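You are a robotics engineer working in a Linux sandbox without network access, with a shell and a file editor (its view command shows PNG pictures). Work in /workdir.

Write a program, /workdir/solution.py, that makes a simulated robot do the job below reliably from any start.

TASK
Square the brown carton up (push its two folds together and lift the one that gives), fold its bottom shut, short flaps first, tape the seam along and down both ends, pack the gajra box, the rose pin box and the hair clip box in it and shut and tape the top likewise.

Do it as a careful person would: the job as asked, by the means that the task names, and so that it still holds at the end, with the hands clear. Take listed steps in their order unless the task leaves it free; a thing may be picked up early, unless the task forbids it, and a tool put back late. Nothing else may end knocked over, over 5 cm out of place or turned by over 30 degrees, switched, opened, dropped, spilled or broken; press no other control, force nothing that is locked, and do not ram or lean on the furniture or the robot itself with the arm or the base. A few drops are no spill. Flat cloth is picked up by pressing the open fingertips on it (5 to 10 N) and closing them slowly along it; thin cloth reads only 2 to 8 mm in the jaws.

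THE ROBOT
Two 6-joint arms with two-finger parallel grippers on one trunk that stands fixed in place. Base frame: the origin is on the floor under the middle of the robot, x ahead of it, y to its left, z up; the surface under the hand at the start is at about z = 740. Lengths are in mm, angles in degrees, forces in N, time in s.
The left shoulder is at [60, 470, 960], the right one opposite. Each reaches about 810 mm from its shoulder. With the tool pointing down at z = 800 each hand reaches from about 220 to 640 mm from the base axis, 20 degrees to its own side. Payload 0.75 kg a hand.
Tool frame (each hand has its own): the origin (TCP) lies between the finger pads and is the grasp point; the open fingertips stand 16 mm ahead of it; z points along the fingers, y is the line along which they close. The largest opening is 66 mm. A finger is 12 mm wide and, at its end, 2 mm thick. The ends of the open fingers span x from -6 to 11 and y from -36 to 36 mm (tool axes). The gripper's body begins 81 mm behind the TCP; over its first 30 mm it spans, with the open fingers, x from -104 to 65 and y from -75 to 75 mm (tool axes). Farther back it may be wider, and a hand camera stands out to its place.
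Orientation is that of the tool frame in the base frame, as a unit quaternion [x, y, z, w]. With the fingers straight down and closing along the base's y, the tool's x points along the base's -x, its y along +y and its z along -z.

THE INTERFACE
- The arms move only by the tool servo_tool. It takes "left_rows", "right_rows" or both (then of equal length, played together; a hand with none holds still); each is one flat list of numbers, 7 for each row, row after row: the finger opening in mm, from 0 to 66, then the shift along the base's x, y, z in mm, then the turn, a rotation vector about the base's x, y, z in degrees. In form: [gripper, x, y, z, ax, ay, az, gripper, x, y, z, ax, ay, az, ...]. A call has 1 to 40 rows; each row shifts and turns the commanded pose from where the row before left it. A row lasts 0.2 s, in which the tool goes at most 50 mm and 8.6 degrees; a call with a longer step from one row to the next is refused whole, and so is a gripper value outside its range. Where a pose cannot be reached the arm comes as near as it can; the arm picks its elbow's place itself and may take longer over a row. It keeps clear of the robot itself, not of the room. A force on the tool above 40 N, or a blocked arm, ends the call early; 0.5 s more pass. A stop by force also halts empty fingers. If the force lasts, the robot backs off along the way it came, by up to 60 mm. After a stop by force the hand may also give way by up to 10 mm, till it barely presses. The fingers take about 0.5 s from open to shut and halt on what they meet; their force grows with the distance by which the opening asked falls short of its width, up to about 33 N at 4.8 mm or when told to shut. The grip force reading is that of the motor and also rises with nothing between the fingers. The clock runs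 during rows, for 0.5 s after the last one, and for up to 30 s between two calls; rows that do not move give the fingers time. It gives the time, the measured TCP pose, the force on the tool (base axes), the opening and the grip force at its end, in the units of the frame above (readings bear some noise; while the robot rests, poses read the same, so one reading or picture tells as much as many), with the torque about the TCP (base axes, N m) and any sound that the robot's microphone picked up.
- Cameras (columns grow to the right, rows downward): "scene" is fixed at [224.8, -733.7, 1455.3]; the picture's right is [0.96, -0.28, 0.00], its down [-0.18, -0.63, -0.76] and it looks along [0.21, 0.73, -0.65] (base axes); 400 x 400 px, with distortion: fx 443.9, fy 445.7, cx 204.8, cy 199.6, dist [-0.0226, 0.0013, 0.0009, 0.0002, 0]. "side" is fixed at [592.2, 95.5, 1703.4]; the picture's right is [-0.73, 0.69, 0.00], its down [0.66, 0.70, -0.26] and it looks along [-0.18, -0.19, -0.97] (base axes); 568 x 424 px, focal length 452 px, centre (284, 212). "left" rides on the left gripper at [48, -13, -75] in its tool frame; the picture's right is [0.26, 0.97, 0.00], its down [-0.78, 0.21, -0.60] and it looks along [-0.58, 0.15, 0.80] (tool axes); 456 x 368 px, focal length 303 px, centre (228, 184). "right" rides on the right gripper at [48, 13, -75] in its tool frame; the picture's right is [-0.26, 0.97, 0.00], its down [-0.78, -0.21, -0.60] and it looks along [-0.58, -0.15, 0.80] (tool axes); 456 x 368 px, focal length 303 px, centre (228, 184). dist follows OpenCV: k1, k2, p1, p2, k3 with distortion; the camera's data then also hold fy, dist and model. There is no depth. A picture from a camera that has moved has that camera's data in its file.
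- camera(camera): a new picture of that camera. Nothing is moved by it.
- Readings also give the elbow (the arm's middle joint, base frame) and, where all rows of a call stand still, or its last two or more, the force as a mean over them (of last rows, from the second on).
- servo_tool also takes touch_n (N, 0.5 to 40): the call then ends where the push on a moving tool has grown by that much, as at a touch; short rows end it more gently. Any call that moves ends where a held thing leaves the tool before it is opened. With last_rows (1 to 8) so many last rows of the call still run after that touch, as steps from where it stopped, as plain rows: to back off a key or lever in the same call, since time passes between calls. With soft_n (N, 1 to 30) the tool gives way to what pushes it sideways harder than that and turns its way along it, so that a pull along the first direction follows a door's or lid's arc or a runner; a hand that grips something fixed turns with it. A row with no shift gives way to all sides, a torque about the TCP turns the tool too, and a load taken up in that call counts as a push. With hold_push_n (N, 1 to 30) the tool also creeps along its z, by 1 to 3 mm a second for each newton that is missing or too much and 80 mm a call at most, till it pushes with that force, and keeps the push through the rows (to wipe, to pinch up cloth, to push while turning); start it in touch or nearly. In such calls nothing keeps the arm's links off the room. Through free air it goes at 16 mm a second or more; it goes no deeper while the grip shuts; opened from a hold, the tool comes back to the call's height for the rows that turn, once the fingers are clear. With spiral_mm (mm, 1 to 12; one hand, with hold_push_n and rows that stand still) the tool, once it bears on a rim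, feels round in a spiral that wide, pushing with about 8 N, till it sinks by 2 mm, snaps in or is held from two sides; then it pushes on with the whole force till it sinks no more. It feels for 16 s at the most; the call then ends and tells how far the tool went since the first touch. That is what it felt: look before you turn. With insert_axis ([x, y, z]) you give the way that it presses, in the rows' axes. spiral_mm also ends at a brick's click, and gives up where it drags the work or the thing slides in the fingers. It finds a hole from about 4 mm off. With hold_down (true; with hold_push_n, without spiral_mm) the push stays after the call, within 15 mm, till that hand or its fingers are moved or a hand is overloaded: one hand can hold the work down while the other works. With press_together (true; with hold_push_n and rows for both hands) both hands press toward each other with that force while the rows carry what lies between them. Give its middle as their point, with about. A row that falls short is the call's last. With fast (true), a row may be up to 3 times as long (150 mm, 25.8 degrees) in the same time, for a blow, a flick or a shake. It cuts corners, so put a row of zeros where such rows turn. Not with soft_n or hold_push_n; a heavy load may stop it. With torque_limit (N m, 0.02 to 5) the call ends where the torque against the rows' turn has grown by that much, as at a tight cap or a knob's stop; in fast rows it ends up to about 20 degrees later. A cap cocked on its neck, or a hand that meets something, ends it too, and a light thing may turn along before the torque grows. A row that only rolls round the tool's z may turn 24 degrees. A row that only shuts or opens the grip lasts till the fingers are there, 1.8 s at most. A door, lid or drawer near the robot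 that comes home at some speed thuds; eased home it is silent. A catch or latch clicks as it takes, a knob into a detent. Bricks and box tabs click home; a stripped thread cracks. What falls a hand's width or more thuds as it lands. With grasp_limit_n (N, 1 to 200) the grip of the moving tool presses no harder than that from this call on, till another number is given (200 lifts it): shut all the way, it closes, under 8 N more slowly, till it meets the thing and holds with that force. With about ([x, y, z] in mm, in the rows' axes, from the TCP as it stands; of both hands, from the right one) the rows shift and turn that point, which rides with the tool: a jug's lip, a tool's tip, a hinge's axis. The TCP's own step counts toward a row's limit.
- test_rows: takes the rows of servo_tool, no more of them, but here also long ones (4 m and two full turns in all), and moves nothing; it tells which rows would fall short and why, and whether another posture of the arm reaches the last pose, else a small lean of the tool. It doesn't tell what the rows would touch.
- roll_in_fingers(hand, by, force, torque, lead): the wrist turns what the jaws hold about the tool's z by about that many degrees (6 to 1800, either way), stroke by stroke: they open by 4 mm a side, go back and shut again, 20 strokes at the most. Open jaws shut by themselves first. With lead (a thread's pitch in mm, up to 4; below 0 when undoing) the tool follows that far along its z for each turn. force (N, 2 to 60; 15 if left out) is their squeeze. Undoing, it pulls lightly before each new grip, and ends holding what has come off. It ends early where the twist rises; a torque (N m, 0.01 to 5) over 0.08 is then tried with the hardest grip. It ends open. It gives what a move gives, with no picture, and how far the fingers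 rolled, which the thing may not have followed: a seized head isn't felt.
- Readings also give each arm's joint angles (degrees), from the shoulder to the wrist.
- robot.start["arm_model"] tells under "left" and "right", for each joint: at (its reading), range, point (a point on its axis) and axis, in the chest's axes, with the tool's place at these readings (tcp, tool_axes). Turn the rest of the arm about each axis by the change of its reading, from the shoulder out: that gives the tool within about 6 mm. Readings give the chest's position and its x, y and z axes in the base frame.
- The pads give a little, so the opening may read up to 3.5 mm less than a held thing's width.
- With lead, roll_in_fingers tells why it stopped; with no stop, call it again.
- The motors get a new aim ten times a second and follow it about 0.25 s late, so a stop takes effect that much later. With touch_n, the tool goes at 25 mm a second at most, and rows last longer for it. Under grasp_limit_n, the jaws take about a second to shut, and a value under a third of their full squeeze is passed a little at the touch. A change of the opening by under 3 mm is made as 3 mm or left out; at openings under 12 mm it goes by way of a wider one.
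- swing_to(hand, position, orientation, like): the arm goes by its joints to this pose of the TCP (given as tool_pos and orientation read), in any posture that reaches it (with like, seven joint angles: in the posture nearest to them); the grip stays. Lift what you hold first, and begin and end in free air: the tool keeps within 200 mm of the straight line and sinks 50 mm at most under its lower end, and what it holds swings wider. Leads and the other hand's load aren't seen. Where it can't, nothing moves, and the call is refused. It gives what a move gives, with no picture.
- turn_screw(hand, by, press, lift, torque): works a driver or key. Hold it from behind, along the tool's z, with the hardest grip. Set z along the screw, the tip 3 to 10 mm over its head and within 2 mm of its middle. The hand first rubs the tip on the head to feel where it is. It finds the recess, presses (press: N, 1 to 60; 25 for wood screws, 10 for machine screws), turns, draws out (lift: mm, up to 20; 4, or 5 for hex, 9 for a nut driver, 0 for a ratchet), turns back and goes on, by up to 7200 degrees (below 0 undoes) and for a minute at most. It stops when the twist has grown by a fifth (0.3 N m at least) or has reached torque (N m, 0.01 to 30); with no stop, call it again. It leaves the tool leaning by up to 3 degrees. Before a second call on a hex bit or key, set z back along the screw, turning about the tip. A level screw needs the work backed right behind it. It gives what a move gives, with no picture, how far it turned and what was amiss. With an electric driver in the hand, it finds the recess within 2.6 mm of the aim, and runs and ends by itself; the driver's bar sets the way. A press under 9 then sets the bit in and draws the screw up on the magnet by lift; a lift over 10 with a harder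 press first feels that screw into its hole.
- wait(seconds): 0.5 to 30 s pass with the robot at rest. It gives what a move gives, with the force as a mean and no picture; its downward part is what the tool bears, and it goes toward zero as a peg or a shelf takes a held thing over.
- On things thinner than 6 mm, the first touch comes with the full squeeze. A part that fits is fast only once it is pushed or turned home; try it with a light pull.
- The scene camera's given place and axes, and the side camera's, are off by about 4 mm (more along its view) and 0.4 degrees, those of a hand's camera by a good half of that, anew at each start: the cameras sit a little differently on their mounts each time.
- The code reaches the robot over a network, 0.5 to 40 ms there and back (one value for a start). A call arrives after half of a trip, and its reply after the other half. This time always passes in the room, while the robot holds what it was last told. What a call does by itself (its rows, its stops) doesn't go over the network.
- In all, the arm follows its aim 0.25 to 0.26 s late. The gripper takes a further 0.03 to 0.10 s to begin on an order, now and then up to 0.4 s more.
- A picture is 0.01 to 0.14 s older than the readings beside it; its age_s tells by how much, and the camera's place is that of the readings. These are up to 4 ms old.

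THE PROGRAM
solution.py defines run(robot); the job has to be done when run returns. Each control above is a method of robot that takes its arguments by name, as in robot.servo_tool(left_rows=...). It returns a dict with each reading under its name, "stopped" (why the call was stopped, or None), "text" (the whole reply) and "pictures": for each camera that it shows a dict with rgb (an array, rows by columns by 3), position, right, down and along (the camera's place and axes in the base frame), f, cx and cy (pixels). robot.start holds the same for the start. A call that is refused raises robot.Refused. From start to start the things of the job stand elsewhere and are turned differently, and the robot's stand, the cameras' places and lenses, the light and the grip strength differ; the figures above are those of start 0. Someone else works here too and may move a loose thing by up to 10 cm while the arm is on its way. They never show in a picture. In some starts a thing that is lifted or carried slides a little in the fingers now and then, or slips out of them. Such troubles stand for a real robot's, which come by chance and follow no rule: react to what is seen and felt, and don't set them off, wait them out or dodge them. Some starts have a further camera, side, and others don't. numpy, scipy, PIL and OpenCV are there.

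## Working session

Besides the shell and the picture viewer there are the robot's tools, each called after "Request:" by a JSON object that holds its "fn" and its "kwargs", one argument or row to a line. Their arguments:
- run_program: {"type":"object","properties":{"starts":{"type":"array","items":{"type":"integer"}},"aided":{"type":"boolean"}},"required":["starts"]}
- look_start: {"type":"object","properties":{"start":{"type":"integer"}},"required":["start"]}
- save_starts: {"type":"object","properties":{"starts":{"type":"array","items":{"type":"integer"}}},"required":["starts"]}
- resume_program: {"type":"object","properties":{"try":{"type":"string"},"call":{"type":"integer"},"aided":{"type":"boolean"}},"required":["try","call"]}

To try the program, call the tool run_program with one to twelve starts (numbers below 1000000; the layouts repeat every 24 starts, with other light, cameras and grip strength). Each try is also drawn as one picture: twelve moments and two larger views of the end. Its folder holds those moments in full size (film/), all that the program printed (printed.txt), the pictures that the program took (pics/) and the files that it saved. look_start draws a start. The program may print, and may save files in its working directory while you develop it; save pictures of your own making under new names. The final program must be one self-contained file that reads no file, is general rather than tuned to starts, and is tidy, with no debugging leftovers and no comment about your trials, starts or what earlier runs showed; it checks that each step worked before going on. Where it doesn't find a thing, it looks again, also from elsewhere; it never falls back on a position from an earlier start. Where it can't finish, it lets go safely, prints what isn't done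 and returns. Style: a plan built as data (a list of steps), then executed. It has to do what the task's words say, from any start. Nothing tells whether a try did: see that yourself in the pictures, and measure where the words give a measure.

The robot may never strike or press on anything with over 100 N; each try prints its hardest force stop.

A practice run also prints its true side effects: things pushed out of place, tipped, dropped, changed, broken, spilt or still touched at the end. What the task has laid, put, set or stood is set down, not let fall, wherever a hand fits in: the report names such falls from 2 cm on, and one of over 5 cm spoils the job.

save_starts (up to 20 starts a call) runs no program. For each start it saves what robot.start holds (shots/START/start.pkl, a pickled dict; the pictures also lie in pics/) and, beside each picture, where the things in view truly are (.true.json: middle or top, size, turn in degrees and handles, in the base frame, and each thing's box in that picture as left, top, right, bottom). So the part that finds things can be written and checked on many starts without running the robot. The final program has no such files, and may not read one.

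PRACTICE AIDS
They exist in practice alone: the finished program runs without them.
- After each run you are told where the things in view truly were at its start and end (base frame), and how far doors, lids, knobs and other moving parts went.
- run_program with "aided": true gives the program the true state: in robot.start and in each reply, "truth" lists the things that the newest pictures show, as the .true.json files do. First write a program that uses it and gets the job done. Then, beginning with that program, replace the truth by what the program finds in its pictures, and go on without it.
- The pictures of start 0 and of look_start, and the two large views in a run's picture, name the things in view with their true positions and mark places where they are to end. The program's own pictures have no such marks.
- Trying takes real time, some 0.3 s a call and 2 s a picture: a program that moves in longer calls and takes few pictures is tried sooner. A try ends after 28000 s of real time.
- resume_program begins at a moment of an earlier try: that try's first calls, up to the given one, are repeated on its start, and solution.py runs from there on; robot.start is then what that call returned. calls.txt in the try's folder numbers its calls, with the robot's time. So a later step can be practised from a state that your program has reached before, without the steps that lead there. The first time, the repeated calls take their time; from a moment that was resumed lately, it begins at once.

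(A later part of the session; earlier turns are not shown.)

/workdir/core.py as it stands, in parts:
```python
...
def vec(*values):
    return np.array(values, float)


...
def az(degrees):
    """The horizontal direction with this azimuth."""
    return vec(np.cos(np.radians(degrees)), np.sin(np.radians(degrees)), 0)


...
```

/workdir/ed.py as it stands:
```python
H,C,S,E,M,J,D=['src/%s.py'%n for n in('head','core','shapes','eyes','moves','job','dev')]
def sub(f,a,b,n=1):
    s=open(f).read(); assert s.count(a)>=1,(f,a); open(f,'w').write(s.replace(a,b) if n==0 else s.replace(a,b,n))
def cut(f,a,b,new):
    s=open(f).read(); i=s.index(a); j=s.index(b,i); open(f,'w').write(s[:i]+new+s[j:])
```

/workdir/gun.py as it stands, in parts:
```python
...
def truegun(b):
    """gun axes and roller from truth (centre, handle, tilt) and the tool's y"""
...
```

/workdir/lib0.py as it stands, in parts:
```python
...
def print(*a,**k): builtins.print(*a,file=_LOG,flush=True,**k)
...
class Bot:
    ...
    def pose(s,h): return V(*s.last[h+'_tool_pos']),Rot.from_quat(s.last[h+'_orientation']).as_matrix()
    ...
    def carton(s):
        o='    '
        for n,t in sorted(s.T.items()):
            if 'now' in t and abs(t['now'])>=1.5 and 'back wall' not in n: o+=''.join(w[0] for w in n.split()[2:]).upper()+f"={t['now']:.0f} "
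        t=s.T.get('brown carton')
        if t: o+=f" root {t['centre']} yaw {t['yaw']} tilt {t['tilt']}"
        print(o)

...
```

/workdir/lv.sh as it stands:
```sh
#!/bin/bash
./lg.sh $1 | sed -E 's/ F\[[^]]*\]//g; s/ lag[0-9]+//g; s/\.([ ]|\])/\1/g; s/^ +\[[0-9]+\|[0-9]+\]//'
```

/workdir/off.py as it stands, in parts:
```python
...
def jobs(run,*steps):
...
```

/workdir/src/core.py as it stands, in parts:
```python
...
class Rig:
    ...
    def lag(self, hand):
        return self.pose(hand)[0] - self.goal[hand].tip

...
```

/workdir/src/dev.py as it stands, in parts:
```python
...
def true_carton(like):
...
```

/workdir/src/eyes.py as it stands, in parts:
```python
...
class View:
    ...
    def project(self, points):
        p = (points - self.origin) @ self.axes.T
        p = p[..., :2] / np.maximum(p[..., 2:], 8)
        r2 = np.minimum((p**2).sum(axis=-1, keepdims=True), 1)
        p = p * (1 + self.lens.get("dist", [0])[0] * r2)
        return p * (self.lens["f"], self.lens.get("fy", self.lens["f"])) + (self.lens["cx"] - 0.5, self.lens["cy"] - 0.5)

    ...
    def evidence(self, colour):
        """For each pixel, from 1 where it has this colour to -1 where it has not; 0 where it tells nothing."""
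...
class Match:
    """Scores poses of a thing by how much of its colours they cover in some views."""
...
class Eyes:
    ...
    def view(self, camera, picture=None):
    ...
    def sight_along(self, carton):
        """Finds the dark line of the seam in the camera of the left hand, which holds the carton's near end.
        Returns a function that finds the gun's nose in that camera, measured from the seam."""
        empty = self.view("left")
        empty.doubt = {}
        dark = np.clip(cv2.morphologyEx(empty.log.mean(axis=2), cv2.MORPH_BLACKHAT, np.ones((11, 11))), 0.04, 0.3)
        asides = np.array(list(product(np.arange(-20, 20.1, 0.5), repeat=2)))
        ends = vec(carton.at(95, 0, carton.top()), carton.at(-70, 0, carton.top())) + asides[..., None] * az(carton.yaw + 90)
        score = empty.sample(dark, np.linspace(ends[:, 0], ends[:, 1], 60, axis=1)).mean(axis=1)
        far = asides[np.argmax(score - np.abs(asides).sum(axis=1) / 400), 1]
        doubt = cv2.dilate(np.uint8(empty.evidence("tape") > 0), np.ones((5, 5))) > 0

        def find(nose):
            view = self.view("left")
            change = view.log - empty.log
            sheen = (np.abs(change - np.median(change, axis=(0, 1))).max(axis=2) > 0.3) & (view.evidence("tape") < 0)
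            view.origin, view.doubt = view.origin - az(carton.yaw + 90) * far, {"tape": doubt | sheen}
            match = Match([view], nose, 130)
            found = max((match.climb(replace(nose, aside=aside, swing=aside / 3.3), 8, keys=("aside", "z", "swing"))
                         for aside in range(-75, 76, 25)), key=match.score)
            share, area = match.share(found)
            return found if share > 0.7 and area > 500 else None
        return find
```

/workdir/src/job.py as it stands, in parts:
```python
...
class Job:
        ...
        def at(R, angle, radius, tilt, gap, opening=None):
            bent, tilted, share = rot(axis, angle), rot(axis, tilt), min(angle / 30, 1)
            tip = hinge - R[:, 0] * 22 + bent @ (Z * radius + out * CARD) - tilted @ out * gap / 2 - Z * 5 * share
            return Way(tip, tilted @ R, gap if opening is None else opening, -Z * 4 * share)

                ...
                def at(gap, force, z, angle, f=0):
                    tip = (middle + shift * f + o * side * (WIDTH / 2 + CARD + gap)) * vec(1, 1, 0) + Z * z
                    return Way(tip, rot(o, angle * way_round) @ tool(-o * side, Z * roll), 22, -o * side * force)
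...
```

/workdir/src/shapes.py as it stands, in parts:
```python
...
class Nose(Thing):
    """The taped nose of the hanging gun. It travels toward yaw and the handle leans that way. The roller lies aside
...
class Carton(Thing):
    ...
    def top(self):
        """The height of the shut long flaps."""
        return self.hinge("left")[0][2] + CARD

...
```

```bash
cd /workdir
v(){ sed -n "/^== $2 /,\$p" runs/117_start$1/log.txt | grep -v -E 'margin|gun red' | sed -E 's/ F\[[^]]*\]//g; s/ lag[0-9]+//g; s/\.([ ]|\])/\1/g; s/^ +\[[0-9]+\|[0-9]+\]//' | cut -c1-190 | head -$3; }; v 30 29 45; echo; v 35 29 40
```

```text
== 29 tack_seam  [1743|743] L[301 5 840] e[-2 2 -2] g66 T 382,-15,163 sh90 f90,90,90,90
  nose 28,7 sw8 382,-18,163 sh91 f90,90,90,90 roller[-55 -28 50] lean14 sw-8 tw2 rel[0 0 1] in[-186 36 -20]
  nose None 382,-18,163 sh91 f90,90,90,90 roller[-57 -2 29] lean14 sw0 tw-0 rel[1 1 1] in[-186 36 -20]
  nose None 382,-18,163 sh91 f90,90,90,90 roller[-59 -2 28] lean14 sw-0 tw1 rel[-0 1 1] in[-186 35 -20]
  nose -7,29 sw-23 382,-18,163 sh91 f90,90,90,90 roller[-58 -2 27] lean14 sw-0 tw1 rel[-0 0 1] in[-186 35 -20]
!! TROUBLE ['tack_seam:1849', 'aim_gun:1765']
 L[301 5 840] e[-2 2 -2] g66 R[433 -14 1058] e[3 -2 -3] g22 T 382,-18,163 sh91 f90,90,90,90 roller[-58 -2 27] lean14 sw-0 tw1 rel[-0 0 1] in[-186 35 -20]
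Trying to shut and tape the top: the gun's roller does not get over the seam.
== 27 fetch_gun  [1830|783] T 377,-17,164 sh91 f86,52,87,42
== 28 shut_long_flaps  [1830|785] T 377,-17,164 sh91 f86,52,87,42
  carton 375,-18,164 sh90 f90,90,90,90 err -2,-0,-0 T 377,-17,164 sh91 f86,52,87,42
== 29 tack_seam  [1866|798] L[298 5 840] e[-2 1 -2] g66 T 376,-17,164 sh91 f90,90,90,90
  nose -2,7 sw0 376,-17,164 sh91 f90,90,90,90 roller[-58 -1 51] lean14 sw1 tw-0 rel[0 -9 1] in[-182 36 -21]
  nose None 376,-17,164 sh91 f90,90,90,90 roller[-59 -4 33] lean14 sw0 tw-1 rel[1 -9 1] in[-181 36 -21]
  nose None 376,-17,164 sh91 f90,90,90,90 roller[-61 -5 31] lean14 sw-0 tw0 rel[0 -9 0] in[-182 36 -21]
  nose None 376,-17,164 sh91 f90,90,90,90 roller[-58 -4 30] lean14 sw0 tw-1 rel[1 -9 1] in[-182 36 -21]
!! TROUBLE ['tack_seam:1849', 'aim_gun:1765']
 L[298 5 840] e[-2 1 -2] g66 R[427 -14 1057] e[0 0 -1] g22 T 376,-17,164 sh91 f90,90,90,90 roller[-58 -4 30] lean14 sw0 tw-1 rel[1 -9 1] in[-182 36 -21]
Trying to shut and tape the top: the gun's roller does not get over the seam.
== 27 fetch_gun  [1953|838] T 373,-16,166 sh91 f87,52,87,42
== 28 shut_long_flaps  [1953|840] T 373,-16,166 sh91 f87,52,87,42
  carton 369,-17,165 sh90 f90,90,90,90 err -4,-1,-1 T 373,-16,166 sh91 f87,52,87,42
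== 29 tack_seam  [1989|853] L[293 7 840] e[-1 4 -2] g66 T 370,-18,166 sh91 f90,90,90,90
  nose 8,4 sw3 370,-18,166 sh91 f90,90,90,90 roller[-62 -9 48] lean15 sw-2 tw-1 rel[2 -6 1] in[-183 36 -21]
  nose None 370,-18,166 sh91 f90,90,90,90 roller[-59 -1 33] lean14 sw1 tw-2 rel[2 -6 1] in[-183 36 -21]
  nose None 370,-18,166 sh91 f90,90,90,90 roller[-62 1 32] lean15 sw1 tw0 rel[-0 -6 0] in[-183 35 -21]
  nose None 370,-18,166 sh91 f90,90,90,90 roller[-62 1 31] lean15 sw1 tw0 rel[-0 -6 1] in[-183 35 -21]
!! TROUBLE ['tack_seam:1849', 'aim_gun:1765']
 L[293 7 840] e[-1 4 -2] g66 R[424 -12 1059] e[1 0 0] g22 T 370,-18,166 sh91 f90,90,90,90 roller[-62 1 31] lean15 sw1 tw0 rel[-0 -6 1] in[-183 35 -21]
Trying to shut and tape the top: the gun's roller does not get over the seam.
== 27 fetch_gun  [2075|893] T 367,-17,167 sh91 f86,52,87,42
== 28 shut_long_flaps  [2075|895] T 367,-17,167 sh91 f86,52,87,42
  carton 363,-17,166 sh90 f90,90,90,90 err -4,-0,-1 T 367,-17,167 sh91 f86,52,87,42
== 29 tack_seam  [2112|908] L[286 4 840] e[-2 3 -2] g66 T 366,-18,167 sh91 f90,90,90,90
  nose 2,4 sw3 366,-18,167 sh91 f90,90,90,90 roller[-58 -4 48] lean14 sw-1 tw-1 rel[1 -7 1] in[-183 36 -21]
  nose None 366,-18,167 sh91 f90,90,90,90 roller[-58 -2 32] lean14 sw-0 tw-2 rel[2 -7 1] in[-183 36 -21]
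  nose None 366,-18,167 sh91 f90,90,90,90 roller[-57 -3 30] lean14 sw-1 tw-1 rel[0 -6 1] in[-183 35 -21]
  nose None 366,-18,167 sh91 f90,90,90,90 roller[-58 -1 30] lean14 sw0 tw-0 rel[0 -7 1] in[-183 35 -21]
!! TROUBLE ['tack_seam:1849', 'aim_gun:1765']
 L[285 4 840] e[-2 2 -2] g66 R[416 -9 1057] e[0 0 -1] g22 T 366,-18,167 sh91 f90,90,90,90 roller[-58 -1 30] lean14 sw0 tw-0 rel[0 -7 1] in[-183 35 -21]
Trying to shut and tape the top: the gun's roller does not get over the seam.
== 27 fetch_gun  [2198|948] T 365,-18,168 sh91 f87,52,87,42
== 28 shut_long_flaps  [2198|950] T 365,-18,168 sh91 f87,52,87,42
  carton 360,-18,167 sh90 f90,90,90,90 err -6,-0,-1 T 365,-18,168 sh91 f87,52,87,42
== 29 tack_seam  [2234|963] L[281 1 840] e[-3 1 -2] g66 T 362,-19,167 sh91 f90,90,90,90

== 29 tack_seam  [1432|598] L[307 3 841] e[0 3 -1] g66 T 386,-24,164 sh91 f90,90,90,90
   STOPPED stopped in row 27 (right hand): the held thing left the tool; the commanded pose is now the measured one
!! TROUBLE ['carry_gun:1710', 'go:1038', 'glide:1029', 'must:1024']
 L[308 2 844] e[1 2 2] g66 R[455 -302 973] e[0 0 0] g0 T 386,-25,164 sh91 f90,86,90,87 roller[-227 -337 -105] lean1 sw-89 tw88 rel[-68 -18 -56] in[-95 232 93]
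Trying to shut and tape the top: stopped in row 27 (right hand): the held thing left the tool.
== 27 fetch_gun  [1483|620] T 376,-23,165 sh91 f87,53,88,42 roller[-233 -313 48] lean-177 sw-68 tw-89 rel[36 91 -71] in[342 -32 -196]
== 28 shut_long_flaps  [1526|633] T 376,-23,165 sh91 f87,53,88,42
  carton 374,-21,164 sh90 f90,90,90,90 err -2,2,-1 T 376,-23,165 sh91 f87,53,88,42
== 29 tack_seam  [1562|646] L[297 2 841] e[-2 1 -1] g66 T 376,-23,164 sh91 f90,90,90,90
  nose -7,2 sw-2 376,-23,164 sh91 f90,90,90,90 roller[-71 7 45] lean15 sw4 tw-1 rel[ 0 -12 -0] in[-187 28 -24]
  nose None 376,-23,164 sh91 f90,90,90,90 roller[-72 -1 29] lean15 sw2 tw1 rel[-1 -12 0] in[-187 28 -24]
  nose None 376,-23,164 sh91 f90,90,90,90 roller[-71 -1 27] lean15 sw2 tw1 rel[-1 -12 0] in[-186 28 -24]
  nose None 376,-23,164 sh91 f90,90,90,90 roller[-71 -1 26] lean15 sw2 tw1 rel[-0 -12 -0] in[-186 28 -24]
!! TROUBLE ['tack_seam:1849', 'aim_gun:1765']
 L[297 2 841] e[-2 1 -1] g66 R[428 -19 1055] e[0 1 -4] g22 T 376,-23,164 sh91 f90,90,90,90 roller[-70 -1 26] lean15 sw2 tw1 rel[-1 -12 0] in[-186 27 -24]
Trying to shut and tape the top: the gun's roller does not get over the seam.
   STOPPED stopped in row 9 (right hand): the held thing left the tool; the commanded pose is now the measured one
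The right hand did not get clear: stopped in row 9 (right hand): the held thing left the tool.
== 27 fetch_gun  [1631|685] T 366,-21,166 sh91 f87,53,88,42
== 28 shut_long_flaps  [1631|687] T 366,-21,166 sh91 f87,53,88,42
  carton 364,-19,164 sh90 f90,90,90,90 err -2,2,-2 T 366,-21,166 sh91 f87,53,88,42
== 29 tack_seam  [1666|700] L[286 5 841] e[-3 2 -1] g66 T 366,-22,166 sh91 f90,90,90,90
  nose 15,2 sw3 366,-22,166 sh91 f90,90,90,90 roller[-74 -19 45] lean16 sw-4 tw1 rel[-0 -4 -0] in[-189 28 -23]
  nose None 366,-22,166 sh91 f90,90,90,90 roller[-74 -4 31] lean16 sw0 tw-1 rel[0 -4 -0] in[-190 28 -23]
  nose None 366,-22,166 sh91 f90,90,90,90 roller[-73 -5 28] lean15 sw0 tw-1 rel[1 -4 -0] in[-190 28 -23]
  nose None 366,-22,166 sh91 f90,90,90,90 roller[-70 -2 29] lean15 sw1 tw0 rel[-1 -4 0] in[-189 28 -24]
!! TROUBLE ['tack_seam:1849', 'aim_gun:1765']
 L[286 5 841] e[-3 2 -1] g66 R[418 -16 1061] e[-1 0 0] g22 T 366,-22,166 sh91 f90,90,90,90 roller[-70 -2 29] lean15 sw1 tw0 rel[-1 -4 0] in[-189 28 -24]
Trying to shut and tape the top: the gun's roller does not get over the seam.
== 27 fetch_gun  [1751|741] T 362,-20,166 sh91 f87,53,88,42
== 28 shut_long_flaps  [1751|743] T 362,-20,166 sh91 f87,53,88,42
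  carton 360,-20,166 sh90 f90,90,90,90 err -2,1,-0 T 362,-20,166 sh91 f87,53,88,42
== 29 tack_seam  [1784|756] L[284 0 841] e[-1 1 -1] g66 T 362,-21,166 sh91 f90,90,90,90
  nose 16,10 sw5 362,-22,166 sh91 f90,90,90,90 roller[-67 -18 53] lean16 sw-4 tw1 rel[-0 -4 -0] in[-183 28 -23]
  nose None 362,-22,166 sh91 f90,90,90,90 roller[-65 -1 30] lean15 sw1 tw-0 rel[-1 -4 0] in[-184 28 -23]
  nose None 362,-22,166 sh91 f90,90,90,90 roller[-65 -4 29] lean15 sw0 tw-1 rel[1 -3 0] in[-183 28 -24]
  nose None 362,-22,166 sh91 f90,90,90,90 roller[-65 -2 27] lean15 sw1 tw0 rel[-1 -4 0] in[-184 28 -23]
!! TROUBLE ['tack_seam:1849', 'aim_gun:1765']
 L[284 0 841] e[-1 1 -1] g66 R[411 -15 1053] e[0 -1 -2] g22 T 362,-22,166 sh91 f90,90,90,90 roller[-65 -2 27] lean15 sw1 tw0 rel[-1 -4 0] in[-184 28 -23]
Trying to shut and tape the top: the gun's roller does not get over the seam.
```

```bash
cd /workdir && cat > v.sh <<'E'
#!/bin/bash
# v.sh run start step lines
sed -n "/^== $3 /,\$p" runs/$1_start$2/log.txt | grep -v -E "margin|gun red|^Trying|^  carton|${V:-XXXX}" | sed -E 's/ F\[[^]]*\]//g; s/ lag[0-9]+//g; s/\.([ ]|\])/\1/g; s/^ +\[[0-9]+\|[0-9]+\]//; s/(nose.*) [0-9]+,-?[0-9]+,[0-9]+ sh.* roller/\1 /; s/ rel\[[^]]*\]//; s/; the commanded.*//; s/ f90,90,90,90//' | cut -c1-170 | head -$4
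E
chmod +x v.sh; cat > t40.py <<'E'
exec(open('off.py').read())
def cases(run):
    for tag,job,feed in jobs(run,12,29):
        idx=[i for i,x in enumerate(feed.SH) if i>=feed.i and x[0]<=feed.end and x[1]=='left']
        if len(idx)<2: continue
        yield tag,job,feed,idx
if 't40' in sys.argv[0]:
  rows=[]
  for run in sys.argv[1:]:
    for tag,job,feed,idx in list(cases(run))[-1:]:
        r=[]
        for i in idx[:3]:
            feed.i=i; v=job.eyes.view('left'); c=job.carton; p=v.project(c.at(-70,0,c.top()+50)).astype(int); print(p)
            y0=max(p[1]-70,0); r.append(cv2.resize(v.lens['rgb'][y0:y0+140,p[0]-70:p[0]+70],None,fx=3,fy=3))
        rows.append(np.hstack(r))
  cv2.imwrite('m.png',np.vstack(rows)[...,::-1])
E
python3 t40.py 117_start30 117_start35
```

```text
[165 320]
[165 320]
[165 320]
[164 315]
[164 315]
[164 315]
```

View /workdir/m.png

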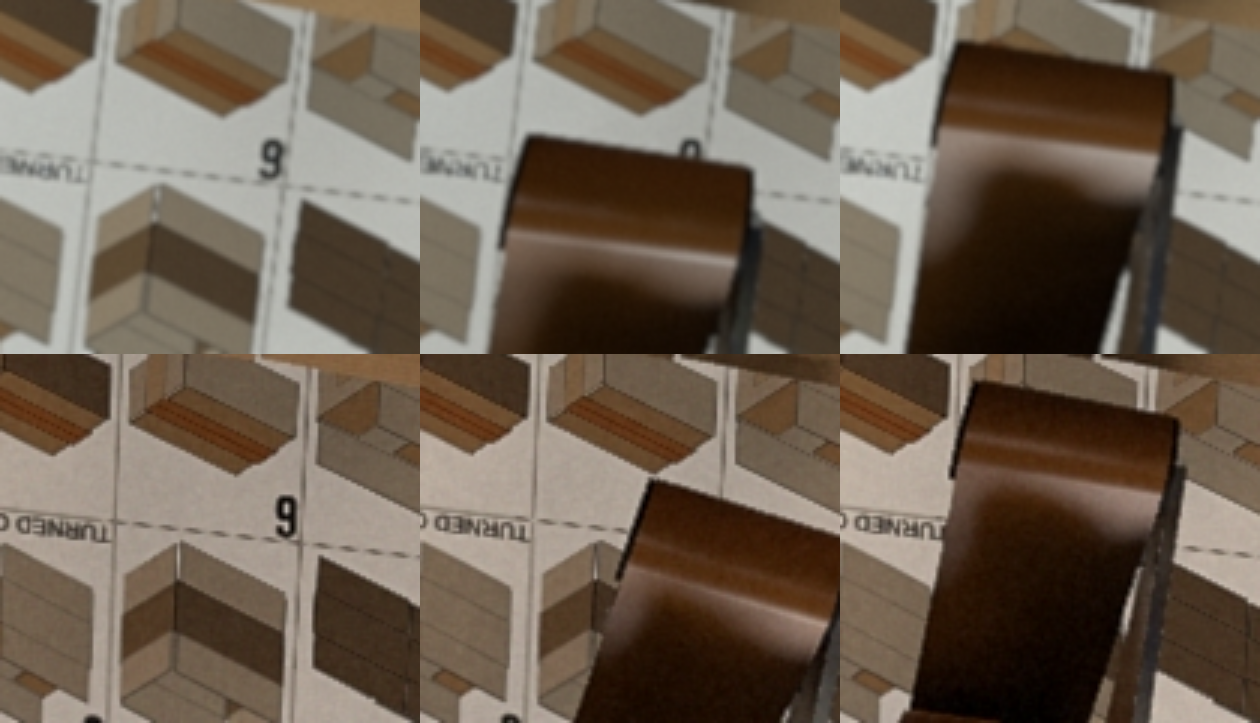

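```bash
cd /workdir && cat > e62.py <<'E'
from ed import *
cut(E,'''        doubt = cv2.dilate(np.uint8(empty.evidence("tape")''','''            match = Match([view], nose, 130)''','''        near = np.ones((5, 5))
        brown = cv2.dilate(np.uint8(empty.evidence("tape") > 0), near) > 0

        def find(nose):
            view = self.view("left")
            log = view.log - np.median(view.log - empty.log, axis=(0, 1))
            changed = np.maximum(cv2.erode(empty.log, near) - log, log - cv2.dilate(empty.log, near)).max(axis=2) > 0.2
            view.clear[changed] = 1
            sheen = (np.abs(log - empty.log).max(axis=2) > 0.3) & (view.evidence("tape") < 0)
            view.origin, view.doubt = view.origin - az(carton.yaw + 90) * far, {"tape": brown & ~changed | sheen}
''')
sub(E,'''            view.clear[changed] = 1
''','''            view.clear[changed], view.doubt = 1, {}
''')
E
cat > t41.py <<'E'
exec(open('t40.py').read())
_sh=Match.share; L=[]
def share(s,t): r=_sh(s,t); L.append(r); return r
Match.share=share; E=[]
for tag,job,feed,idx in cases(sys.argv[1]):
    feed.i=idx[0]; c=job.carton; find=job.eyes.sight_along(c); o=[]
    for k,i in enumerate(idx[1:3]):
        feed.i=i; ex=Nose(*c.at(-70)[:2],c.yaw,c.top()+(32 if k else 45),15); n=find(ex)
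        T=true_carton(c); r,G,_=truegun(job.rig.pose('right')[1]); r=r-T.at(z=T.top()); sw=np.degrees(np.arcsin(G[:,0]@np.cross(az(T.yaw),Z)))
        if n: e=(n.aside+r@az(T.yaw-90),n.z-c.top()-r[2],n.swing+sw); E.append(e+L[-1])
        if not n or max(abs(e[0]),abs(e[1]),abs(e[2]))>6 or L[-1][0]<.85: o.append(f'{vec(*e) if n else None} {L[-1][0]:.2f} {L[-1][1]:.0f}')
    if o: print(tag,*o)
E=np.array(E); np.set_printoptions(precision=2); print(len(E),E.mean(0),E.std(0),E.min(0))
E
python3 t41.py 117 | tail -22; python3 e62.py; python3 t41.py 117
```

```text
117_37/29 [ 1.  2. -7.] 0.96 3484 [-7.  1. -5.] 0.71 5690
117_38/12 [ 3. -1.  4.] 0.78 6114
117_38/12 [ 5. -1.  3.] 0.78 6071
117_38/29 [ -2. -33.  -1.] 0.92 5461
117_39/12 [ 1. -1.  4.] 0.73 5477 None 0.69 6157
117_39/12 [ 4. -0.  2.] 0.79 5391 [2. 1. 4.] 0.70 6162
117_39/29 [-1. -0.  0.] 0.71 3928 [-1. -0.  4.] 0.72 5207
117_40/12 [-72. 131.  12.] 0.80 1394 None 0.50 0
117_40/12 [-1.  1.  2.] 0.71 7324 None 0.66 6734
117_40/12 [ 0. -0.  3.] 0.76 5913 None 0.69 7023
117_40/12 [2. 1. 6.] 0.75 7188 [1. 2. 1.] 0.71 6962
117_41/12 [ 1. -1.  4.] 0.83 5724 [ 3. -1.  4.] 0.78 6816
117_41/12 [-1. -1.  6.] 0.83 5453 [-3.  0.  3.] 0.78 6734
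117_41/29 [-3.  1.  3.] 0.76 4225
117_42/12 [2. 1. 2.] 0.81 5541 None 0.66 6621
117_42/12 None 0.65 6368
117_42/12 [1. 0. 3.] 0.78 5606 None 0.68 6387
117_42/12 [1. 1. 3.] 0.82 4804 None 0.67 6740
117_43/12 [2. 1. 2.] 0.75 5756 None 0.66 6290
117_43/12 [2. 2. 0.] 0.79 5425 None 0.70 6374
117_43/29 [-1.  2.  4.] 0.78 3480 [-2.  1.  5.] 0.71 4888
65 [  -1.33    2.46    1.82    0.78 5296.34] [   9.12   16.64    2.82    0.07 1234.67] [ -71.77  -32.78   -7.07    0.7  1393.85]
117_30/12 [-6.  1.  4.] 0.89 6340
117_31/29 [-2. -3.  8.] 0.98 3608
117_37/29 [-3.  2.  2.] 0.84 4268
117_38/12 [ 13. -54.   9.] 0.85 7646
117_38/29 [ 13. -37.  14.] 0.96 5398
117_40/12 [-71.  69. -12.] 0.85 4212 [-88.  83. -34.] 0.86 3080
117_41/12 [-0. -1.  7.] 0.94 5377
90 [  -2.1     1.15    2.47    0.92 4972.23] [  12.14   13.28    4.73    0.04 1197.71] [ -87.92  -53.96  -33.92    0.84 2793.72]
```

```bash
cd /workdir && ./v.sh 117 36 12 40; echo; ./v.sh 117 40 12 50; echo; ./v.sh 117 42 12 40
```

```text
== 12 tack_seam  [476|180] L[288 0 909] e[-1 -1 3] g65 T 368,-18,162 sh89
  moved? Gun share 0.49 area 4605 d 4
!! TROUBLE ['tack_seam:1845', 'take_gun:1723', 'lift_gun:1700', 'confirm:1149']
 L[288 0 909] e[-1 -1 3] g65 R[422 -457 812] e[0 0 -1] g54 T 368,-18,162 sh89
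== 10 fetch_gun  [506|197] T 360,-16,163 sh89 f88,53,88,53
== 11 shut_long_flaps  [506|199] T 360,-16,163 sh89 f88,53,88,53
== 12 tack_seam  [539|212] L[280 2 909] e[-4 -1 4] g66 T 359,-18,163 sh89 f90,90,91,90
  nose -41,9 sw-13 [-65 42 52] lean15 sw13 tw-3 in[-181 33 -19]
  nose 3,-6 sw2 [-65 -2 24] lean14 sw0 tw-1 in[-179 33 -19]
  roll_top -8 0 rips 5 g22
== 13 tape_seam  [609|245] L[370 32 911] e[-2 -1 6] g50 R[546 -59 1142] e[0 -4 7] g22 T 358,-16,162 sh89 roller[-144 -4 62] lean-5 sw-0 tw-1 in[-178 33 -18]
   HEARD snap rip
  roll_top -42 0 rips 7 g22
   SHORT right row 6 (row 6: the arm can't take that pose from this posture; short by 4.0 mm and 2.0 degrees)
   STOPPED stopped in row 3 (left hand): the force on the tool passed its limit at 49 N (the readings are from after the 
!! TROUBLE ['g:2131', 'roll_wall:1805', 'roll:1770', 'must:1024']
 L[372 32 912] e[0 -1 7] g50 R[274 2 1134] e[0 0 0] g22 T 358,-16,162 sh89 roller[60 -9 47] lean19 sw6 tw-1 in[-180 34 -20]
   SHORT right row 3 (row 3: the arm can't take that pose from this posture; short by 7.0 mm and 1.0 degrees)
   STOPPED stopped in row 3 (left hand): the force on the tool passed its limit at 52 N (the readings are from after the 
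   HEARD snap
== 10 fetch_gun  [674|280] T 358,-15,162 sh89
== 11 shut_long_flaps  [674|282] T 358,-15,162 sh89
== 12 tack_seam  [708|295] L[276 0 909] e[-6 -3 3] g65 T 359,-10,162 sh89
  moved? Gun share 0.44 area 5332 d 8
!! TROUBLE ['tack_seam:1845', 'take_gun:1723', 'lift_gun:1700', 'confirm:1149']
 L[276 0 909] e[-6 -3 3] g65 R[422 -456 810] e[-1 -1 -3] g55 T 359,-10,162 sh89
== 10 fetch_gun  [741|312] T 360,-10,162 sh89
== 11 shut_long_flaps  [741|314] T 360,-10,162 sh89
== 12 tack_seam  [774|327] L[276 6 909] e[-8 -1 4] g65 T 361,-8,162 sh89
  nose 2,8 sw2 [-64 -3 51] lean15 sw0 tw-1 in[-179 33 -20]
  nose None [-64 -1 29] lean15 sw1 tw-4 in[-180 33 -19]
  nose None [-64 -1 29] lean15 sw1 tw-4 in[-180 33 -19]
  nose None [-64 -1 29] lean15 sw1 tw-4 in[-180 33 -19]
!! TROUBLE ['tack_seam:1849', 'aim_gun:1765']
 L[276 6 909] e[-8 -2 4] g65 R[413 -8 1117] e[-1 0 0] g22 T 361,-8,162 sh89 roller[-64 -1 29] lean15 sw1 tw-4 in[-180 33 -19]
   STOPPED stopped in row 15 (right hand): the held thing left the tool
The right hand did not get clear: stopped in row 15 (right hand): the held thing left the tool.
== 10 fetch_gun  [856|365] T 365,-9,161 sh89
== 11 shut_long_flaps  [885|378] T 365,-9,161 sh89
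== 12 tack_seam  [919|391] L[284 10 909] e[-6 0 3] g65 T 366,-4,161 sh89

== 12 tack_seam  [512|195] L[275 -3 908] e[-3 -1 3] g65 T 352,-26,161 sh88
  nose 38,44 sw23 [-64 -110 -42] lean8 sw-11 tw-20 in[-296 49 -60]
  nose None [-73 -119 -62] lean10 sw-13 tw-18 in[-312 46 -55]
  nose None [-72 -121 -60] lean9 sw-14 tw-18 in[-312 44 -54]
   STOPPED stopped in row 2 (right hand): the force on the tool passed its limit at 41 N (the readings are from after the
!! TROUBLE ['tack_seam:1849', 'aim_gun:1757', 'must:1024']
 L[279 1 911] e[1 3 5] g66 R[402 -13 1129] e[0 0 0] g24 T 358,-16,164 sh87 f90,85,90,87 roller[-74 -128 -61] lean12 sw-14 tw-21 in[-312 52 -49]
== 10 fetch_gun  [593|234] T 340,-22,162 sh87 f89,53,89,53 roller[-351 -249 -22] lean112 sw32 tw35 in[-338 -291 -141]
== 11 shut_long_flaps  [624|247] T 340,-22,162 sh87 f89,53,89,53
== 12 tack_seam  [658|260] L[260 1 908] e[-5 -1 3] g65 T 340,-23,162 sh87
  nose 16,-4 sw5 [-70 -17 40] lean15 sw-3 tw1 in[-195 30 -28]
  nose None [-72 -0 31] lean16 sw2 tw-0 in[-194 30 -27]
  nose None [-72 -0 30] lean15 sw2 tw-0 in[-195 30 -27]
  nose None [-74 -1 30] lean16 sw2 tw1 in[-194 30 -27]
!! TROUBLE ['tack_seam:1849', 'aim_gun:1765']
 L[260 1 908] e[-5 -1 3] g66 R[394 -19 1131] e[3 -2 -1] g22 T 340,-23,162 sh87 roller[-74 -1 30] lean16 sw2 tw1 in[-194 30 -27]
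   STOPPED stopped in row 5 (right hand): the held thing left the tool
The right hand did not get clear: stopped in row 5 (right hand): the held thing left the tool.
== 10 fetch_gun  [735|299] T 330,-22,160 sh87 f89,53,89,53 roller[-133 -282 -171] lean-87 sw-55 tw55 in[247 327 -166]
== 11 shut_long_flaps  [770|312] T 330,-20,160 sh87 f89,53,89,53
== 12 tack_seam  [806|325] L[252 3 908] e[-4 -1 3] g66 T 330,-21,160 sh87 f90,89,90,90
  nose 23,10 sw9 [-68 -23 55] lean16 sw-6 tw1 in[-182 30 -26]
  nose None [-67 1 32] lean16 sw1 tw-0 in[-181 30 -27]
  nose None [-70 -0 31] lean16 sw1 tw0 in[-182 30 -27]
  nose None [-68 -0 31] lean15 sw1 tw1 in[-182 29 -26]
!! TROUBLE ['tack_seam:1849', 'aim_gun:1765']
 L[252 4 908] e[-4 -1 3] g66 R[383 -15 1120] e[1 -1 0] g22 T 330,-21,160 sh87 f90,89,90,90 roller[-68 -0 31] lean15 sw1 tw1 in[-182 29 -26]
== 10 fetch_gun  [884|365] T 323,-19,160 sh87 f89,53,89,53
== 11 shut_long_flaps  [884|367] T 323,-19,160 sh87 f89,53,89,53
== 12 tack_seam  [919|380] L[246 6 908] e[-2 -1 3] g65 T 323,-20,161 sh87
  nose 23,2 sw10 [-69 -21 46] lean15 sw-4 tw1 in[-190 30 -30]
  nose -8,0 sw-5 [-70 9 30] lean15 sw6 tw-1 in[-190 30 -32]
  nose 1,-4 sw-2 [-71 2 26] lean15 sw3 tw1 in[-190 29 -32]
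  roll_top -8 0 rips 5 g19
== 13 tape_seam  [992|417] L[339 34 911] e[-1 0 6] g50 R[514 -64 1151] e[0 0 4] g19 T 320,-18,160 sh87 roller[-151 -2 58] lean-5 sw3 tw-1 in[-190 31 -35]
  roll_top -42 0 rips 8 g19
   HEARD snap
   HEARD snap
  roll_wall -1 0 rips 2 g19
   HEARD snap
  roll_wall 1 0 rips 2 g19
== 14 end_taping  [1060|454] L[339 34 911] e[-1 0 6] g50 R[305 -18 1153] e[0 0 -4] g19 T 320,-18,160 sh87 roller[-4 -16 51] lean15 sw6 tw3 in[-192 30 -32]
== 15 push_aside  [1095|468] T 320,-16,160 sh87
== 16 turn_over  [1121|475] T 298,-93,159 sh87
   SHORT right row 31 (row 31: the arm would meet the robot's body; short by 22.0 mm and 6.0 degrees)
!! TROUBLE ['turn_over:1920', 'go:1038', 'glide:1029', 'must:1024']
 L[330 -5 832] e[0 -1 3] g22 R[272 -182 850] e[0 0 0] g22 T 298,-96,159 sh87
   SHORT right row 1 (row 1: the arm would meet the robot's body; short by 16.0 mm and 1.0 degrees)
== 15 push_aside  [1155|488] T 298,-93,159 sh87
== 16 turn_over  [1155|490] T 298,-93,159 sh87

== 12 tack_seam  [472|176] L[290 -2 907] e[-4 -2 2] g65 T 367,-22,160 sh90
  nose 14,8 sw6 [-66 -12 53] lean15 sw-3 tw1 in[-180 32 -19]
  nose None [-64 3 32] lean15 sw1 tw-0 in[-180 32 -18]
  nose None [-65 2 31] lean14 sw1 tw-1 in[-180 33 -19]
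  nose None [-66 1 31] lean15 sw1 tw-0 in[-180 32 -19]
!! TROUBLE ['tack_seam:1849', 'aim_gun:1765']
 L[290 -2 908] e[-4 -2 2] g65 R[421 -23 1119] e[0 0 0] g22 T 367,-22,161 sh90 roller[-66 1 31] lean15 sw1 tw-0 in[-180 32 -19]
== 10 fetch_gun  [557|217] T 366,-22,161 sh89 f87,53,87,53
== 11 shut_long_flaps  [557|219] T 366,-22,161 sh89 f87,53,87,53
== 12 tack_seam  [590|232] L[285 -3 907] e[-5 -1 2] g66 T 365,-24,161 sh89
  nose 84,2 sw29 [-66 -81 45] lean15 sw-29 tw6 in[-211 33 4]
  nose None [-68 1 31] lean14 sw-4 tw-0 in[-212 32 4]
  nose None [-69 1 29] lean15 sw-4 tw0 in[-213 32 5]
  nose None [-68 1 29] lean15 sw-4 tw1 in[-212 32 5]
!! TROUBLE ['tack_seam:1849', 'aim_gun:1765']
 L[285 -4 907] e[-6 -2 2] g66 R[412 -28 1147] e[3 -2 -2] g22 T 365,-24,161 sh89 roller[-68 1 29] lean15 sw-4 tw1 in[-212 32 5]
== 10 fetch_gun  [678|273] T 360,-20,161 sh89 f88,53,88,53
== 11 shut_long_flaps  [678|275] T 360,-20,161 sh89 f88,53,88,53
== 12 tack_seam  [712|288] L[282 0 907] e[-4 1 2] g65 T 360,-22,161 sh89
   HEARD thud
   STOPPED stopped (right hand): the held thing left the tool
!! TROUBLE ['tack_seam:1845', 'take_gun:1726', 'swing:316']
 L[281 0 910] e[-4 1 4] g66 R[489 -287 1111] e[0 0 0] g0 T 360,-22,161 sh89 f90,86,90,87 roller[-144 -258 -127] lean-93 sw39 tw4 in[ -5 53 -338]
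   SHORT right row 2 (row 2: the arm can't take that pose from this posture; short by 4.0 mm and 1.0 degrees)
   STOPPED stopped in row 3 (left hand): the force on the tool passed its limit at 44 N (the readings are from after the 
The right hand did not get clear: stopped in row 3 (left hand): the force on the tool passed its limit at 44 N (the readings are from after the stop).
== 10 fetch_gun  [765|314] T 352,-19,160 sh89 f88,53,88,53 roller[-158 -259 -121] lean-94 sw36 tw8 in[-148 -352 -208]
== 11 shut_long_flaps  [812|329] T 352,-19,160 sh89 f88,53,88,53
== 12 tack_seam  [846|342] L[274 1 907] e[-4 -1 2] g65 T 352,-19,160 sh89
  moved? Gun share 0.74 area 2049 d 4
  nose -9,3 sw-2 [-70 10 48] lean15 sw5 tw-2 in[-182 33 -19]
  nose None [-68 3 32] lean14 sw2 tw-1 in[-181 32 -20]
  nose None [-67 2 31] lean14 sw2 tw-1 in[-181 33 -20]
  nose None [-67 2 30] lean14 sw2 tw-1 in[-182 32 -20]
!! TROUBLE ['tack_seam:1849', 'aim_gun:1765']
 L[274 0 907] e[-4 -2 2] g66 R[408 -23 1119] e[-1 0 -2] g22 T 352,-20,161 sh89 roller[-67 2 30] lean14 sw2 tw-1 in[-182 32 -20]
== 10 fetch_gun  [940|384] T 348,-18,161 sh89 f88,53,88,53
== 11 shut_long_flaps  [940|386] T 348,-18,161 sh89 f88,53,88,53
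== 12 tack_seam  [974|399] L[270 3 907] e[-3 -1 2] g65 T 348,-19,160 sh89
  nose 23,13 sw10 [-65 -22 57] lean15 sw-7 tw-0 in[-177 33 -18]
```

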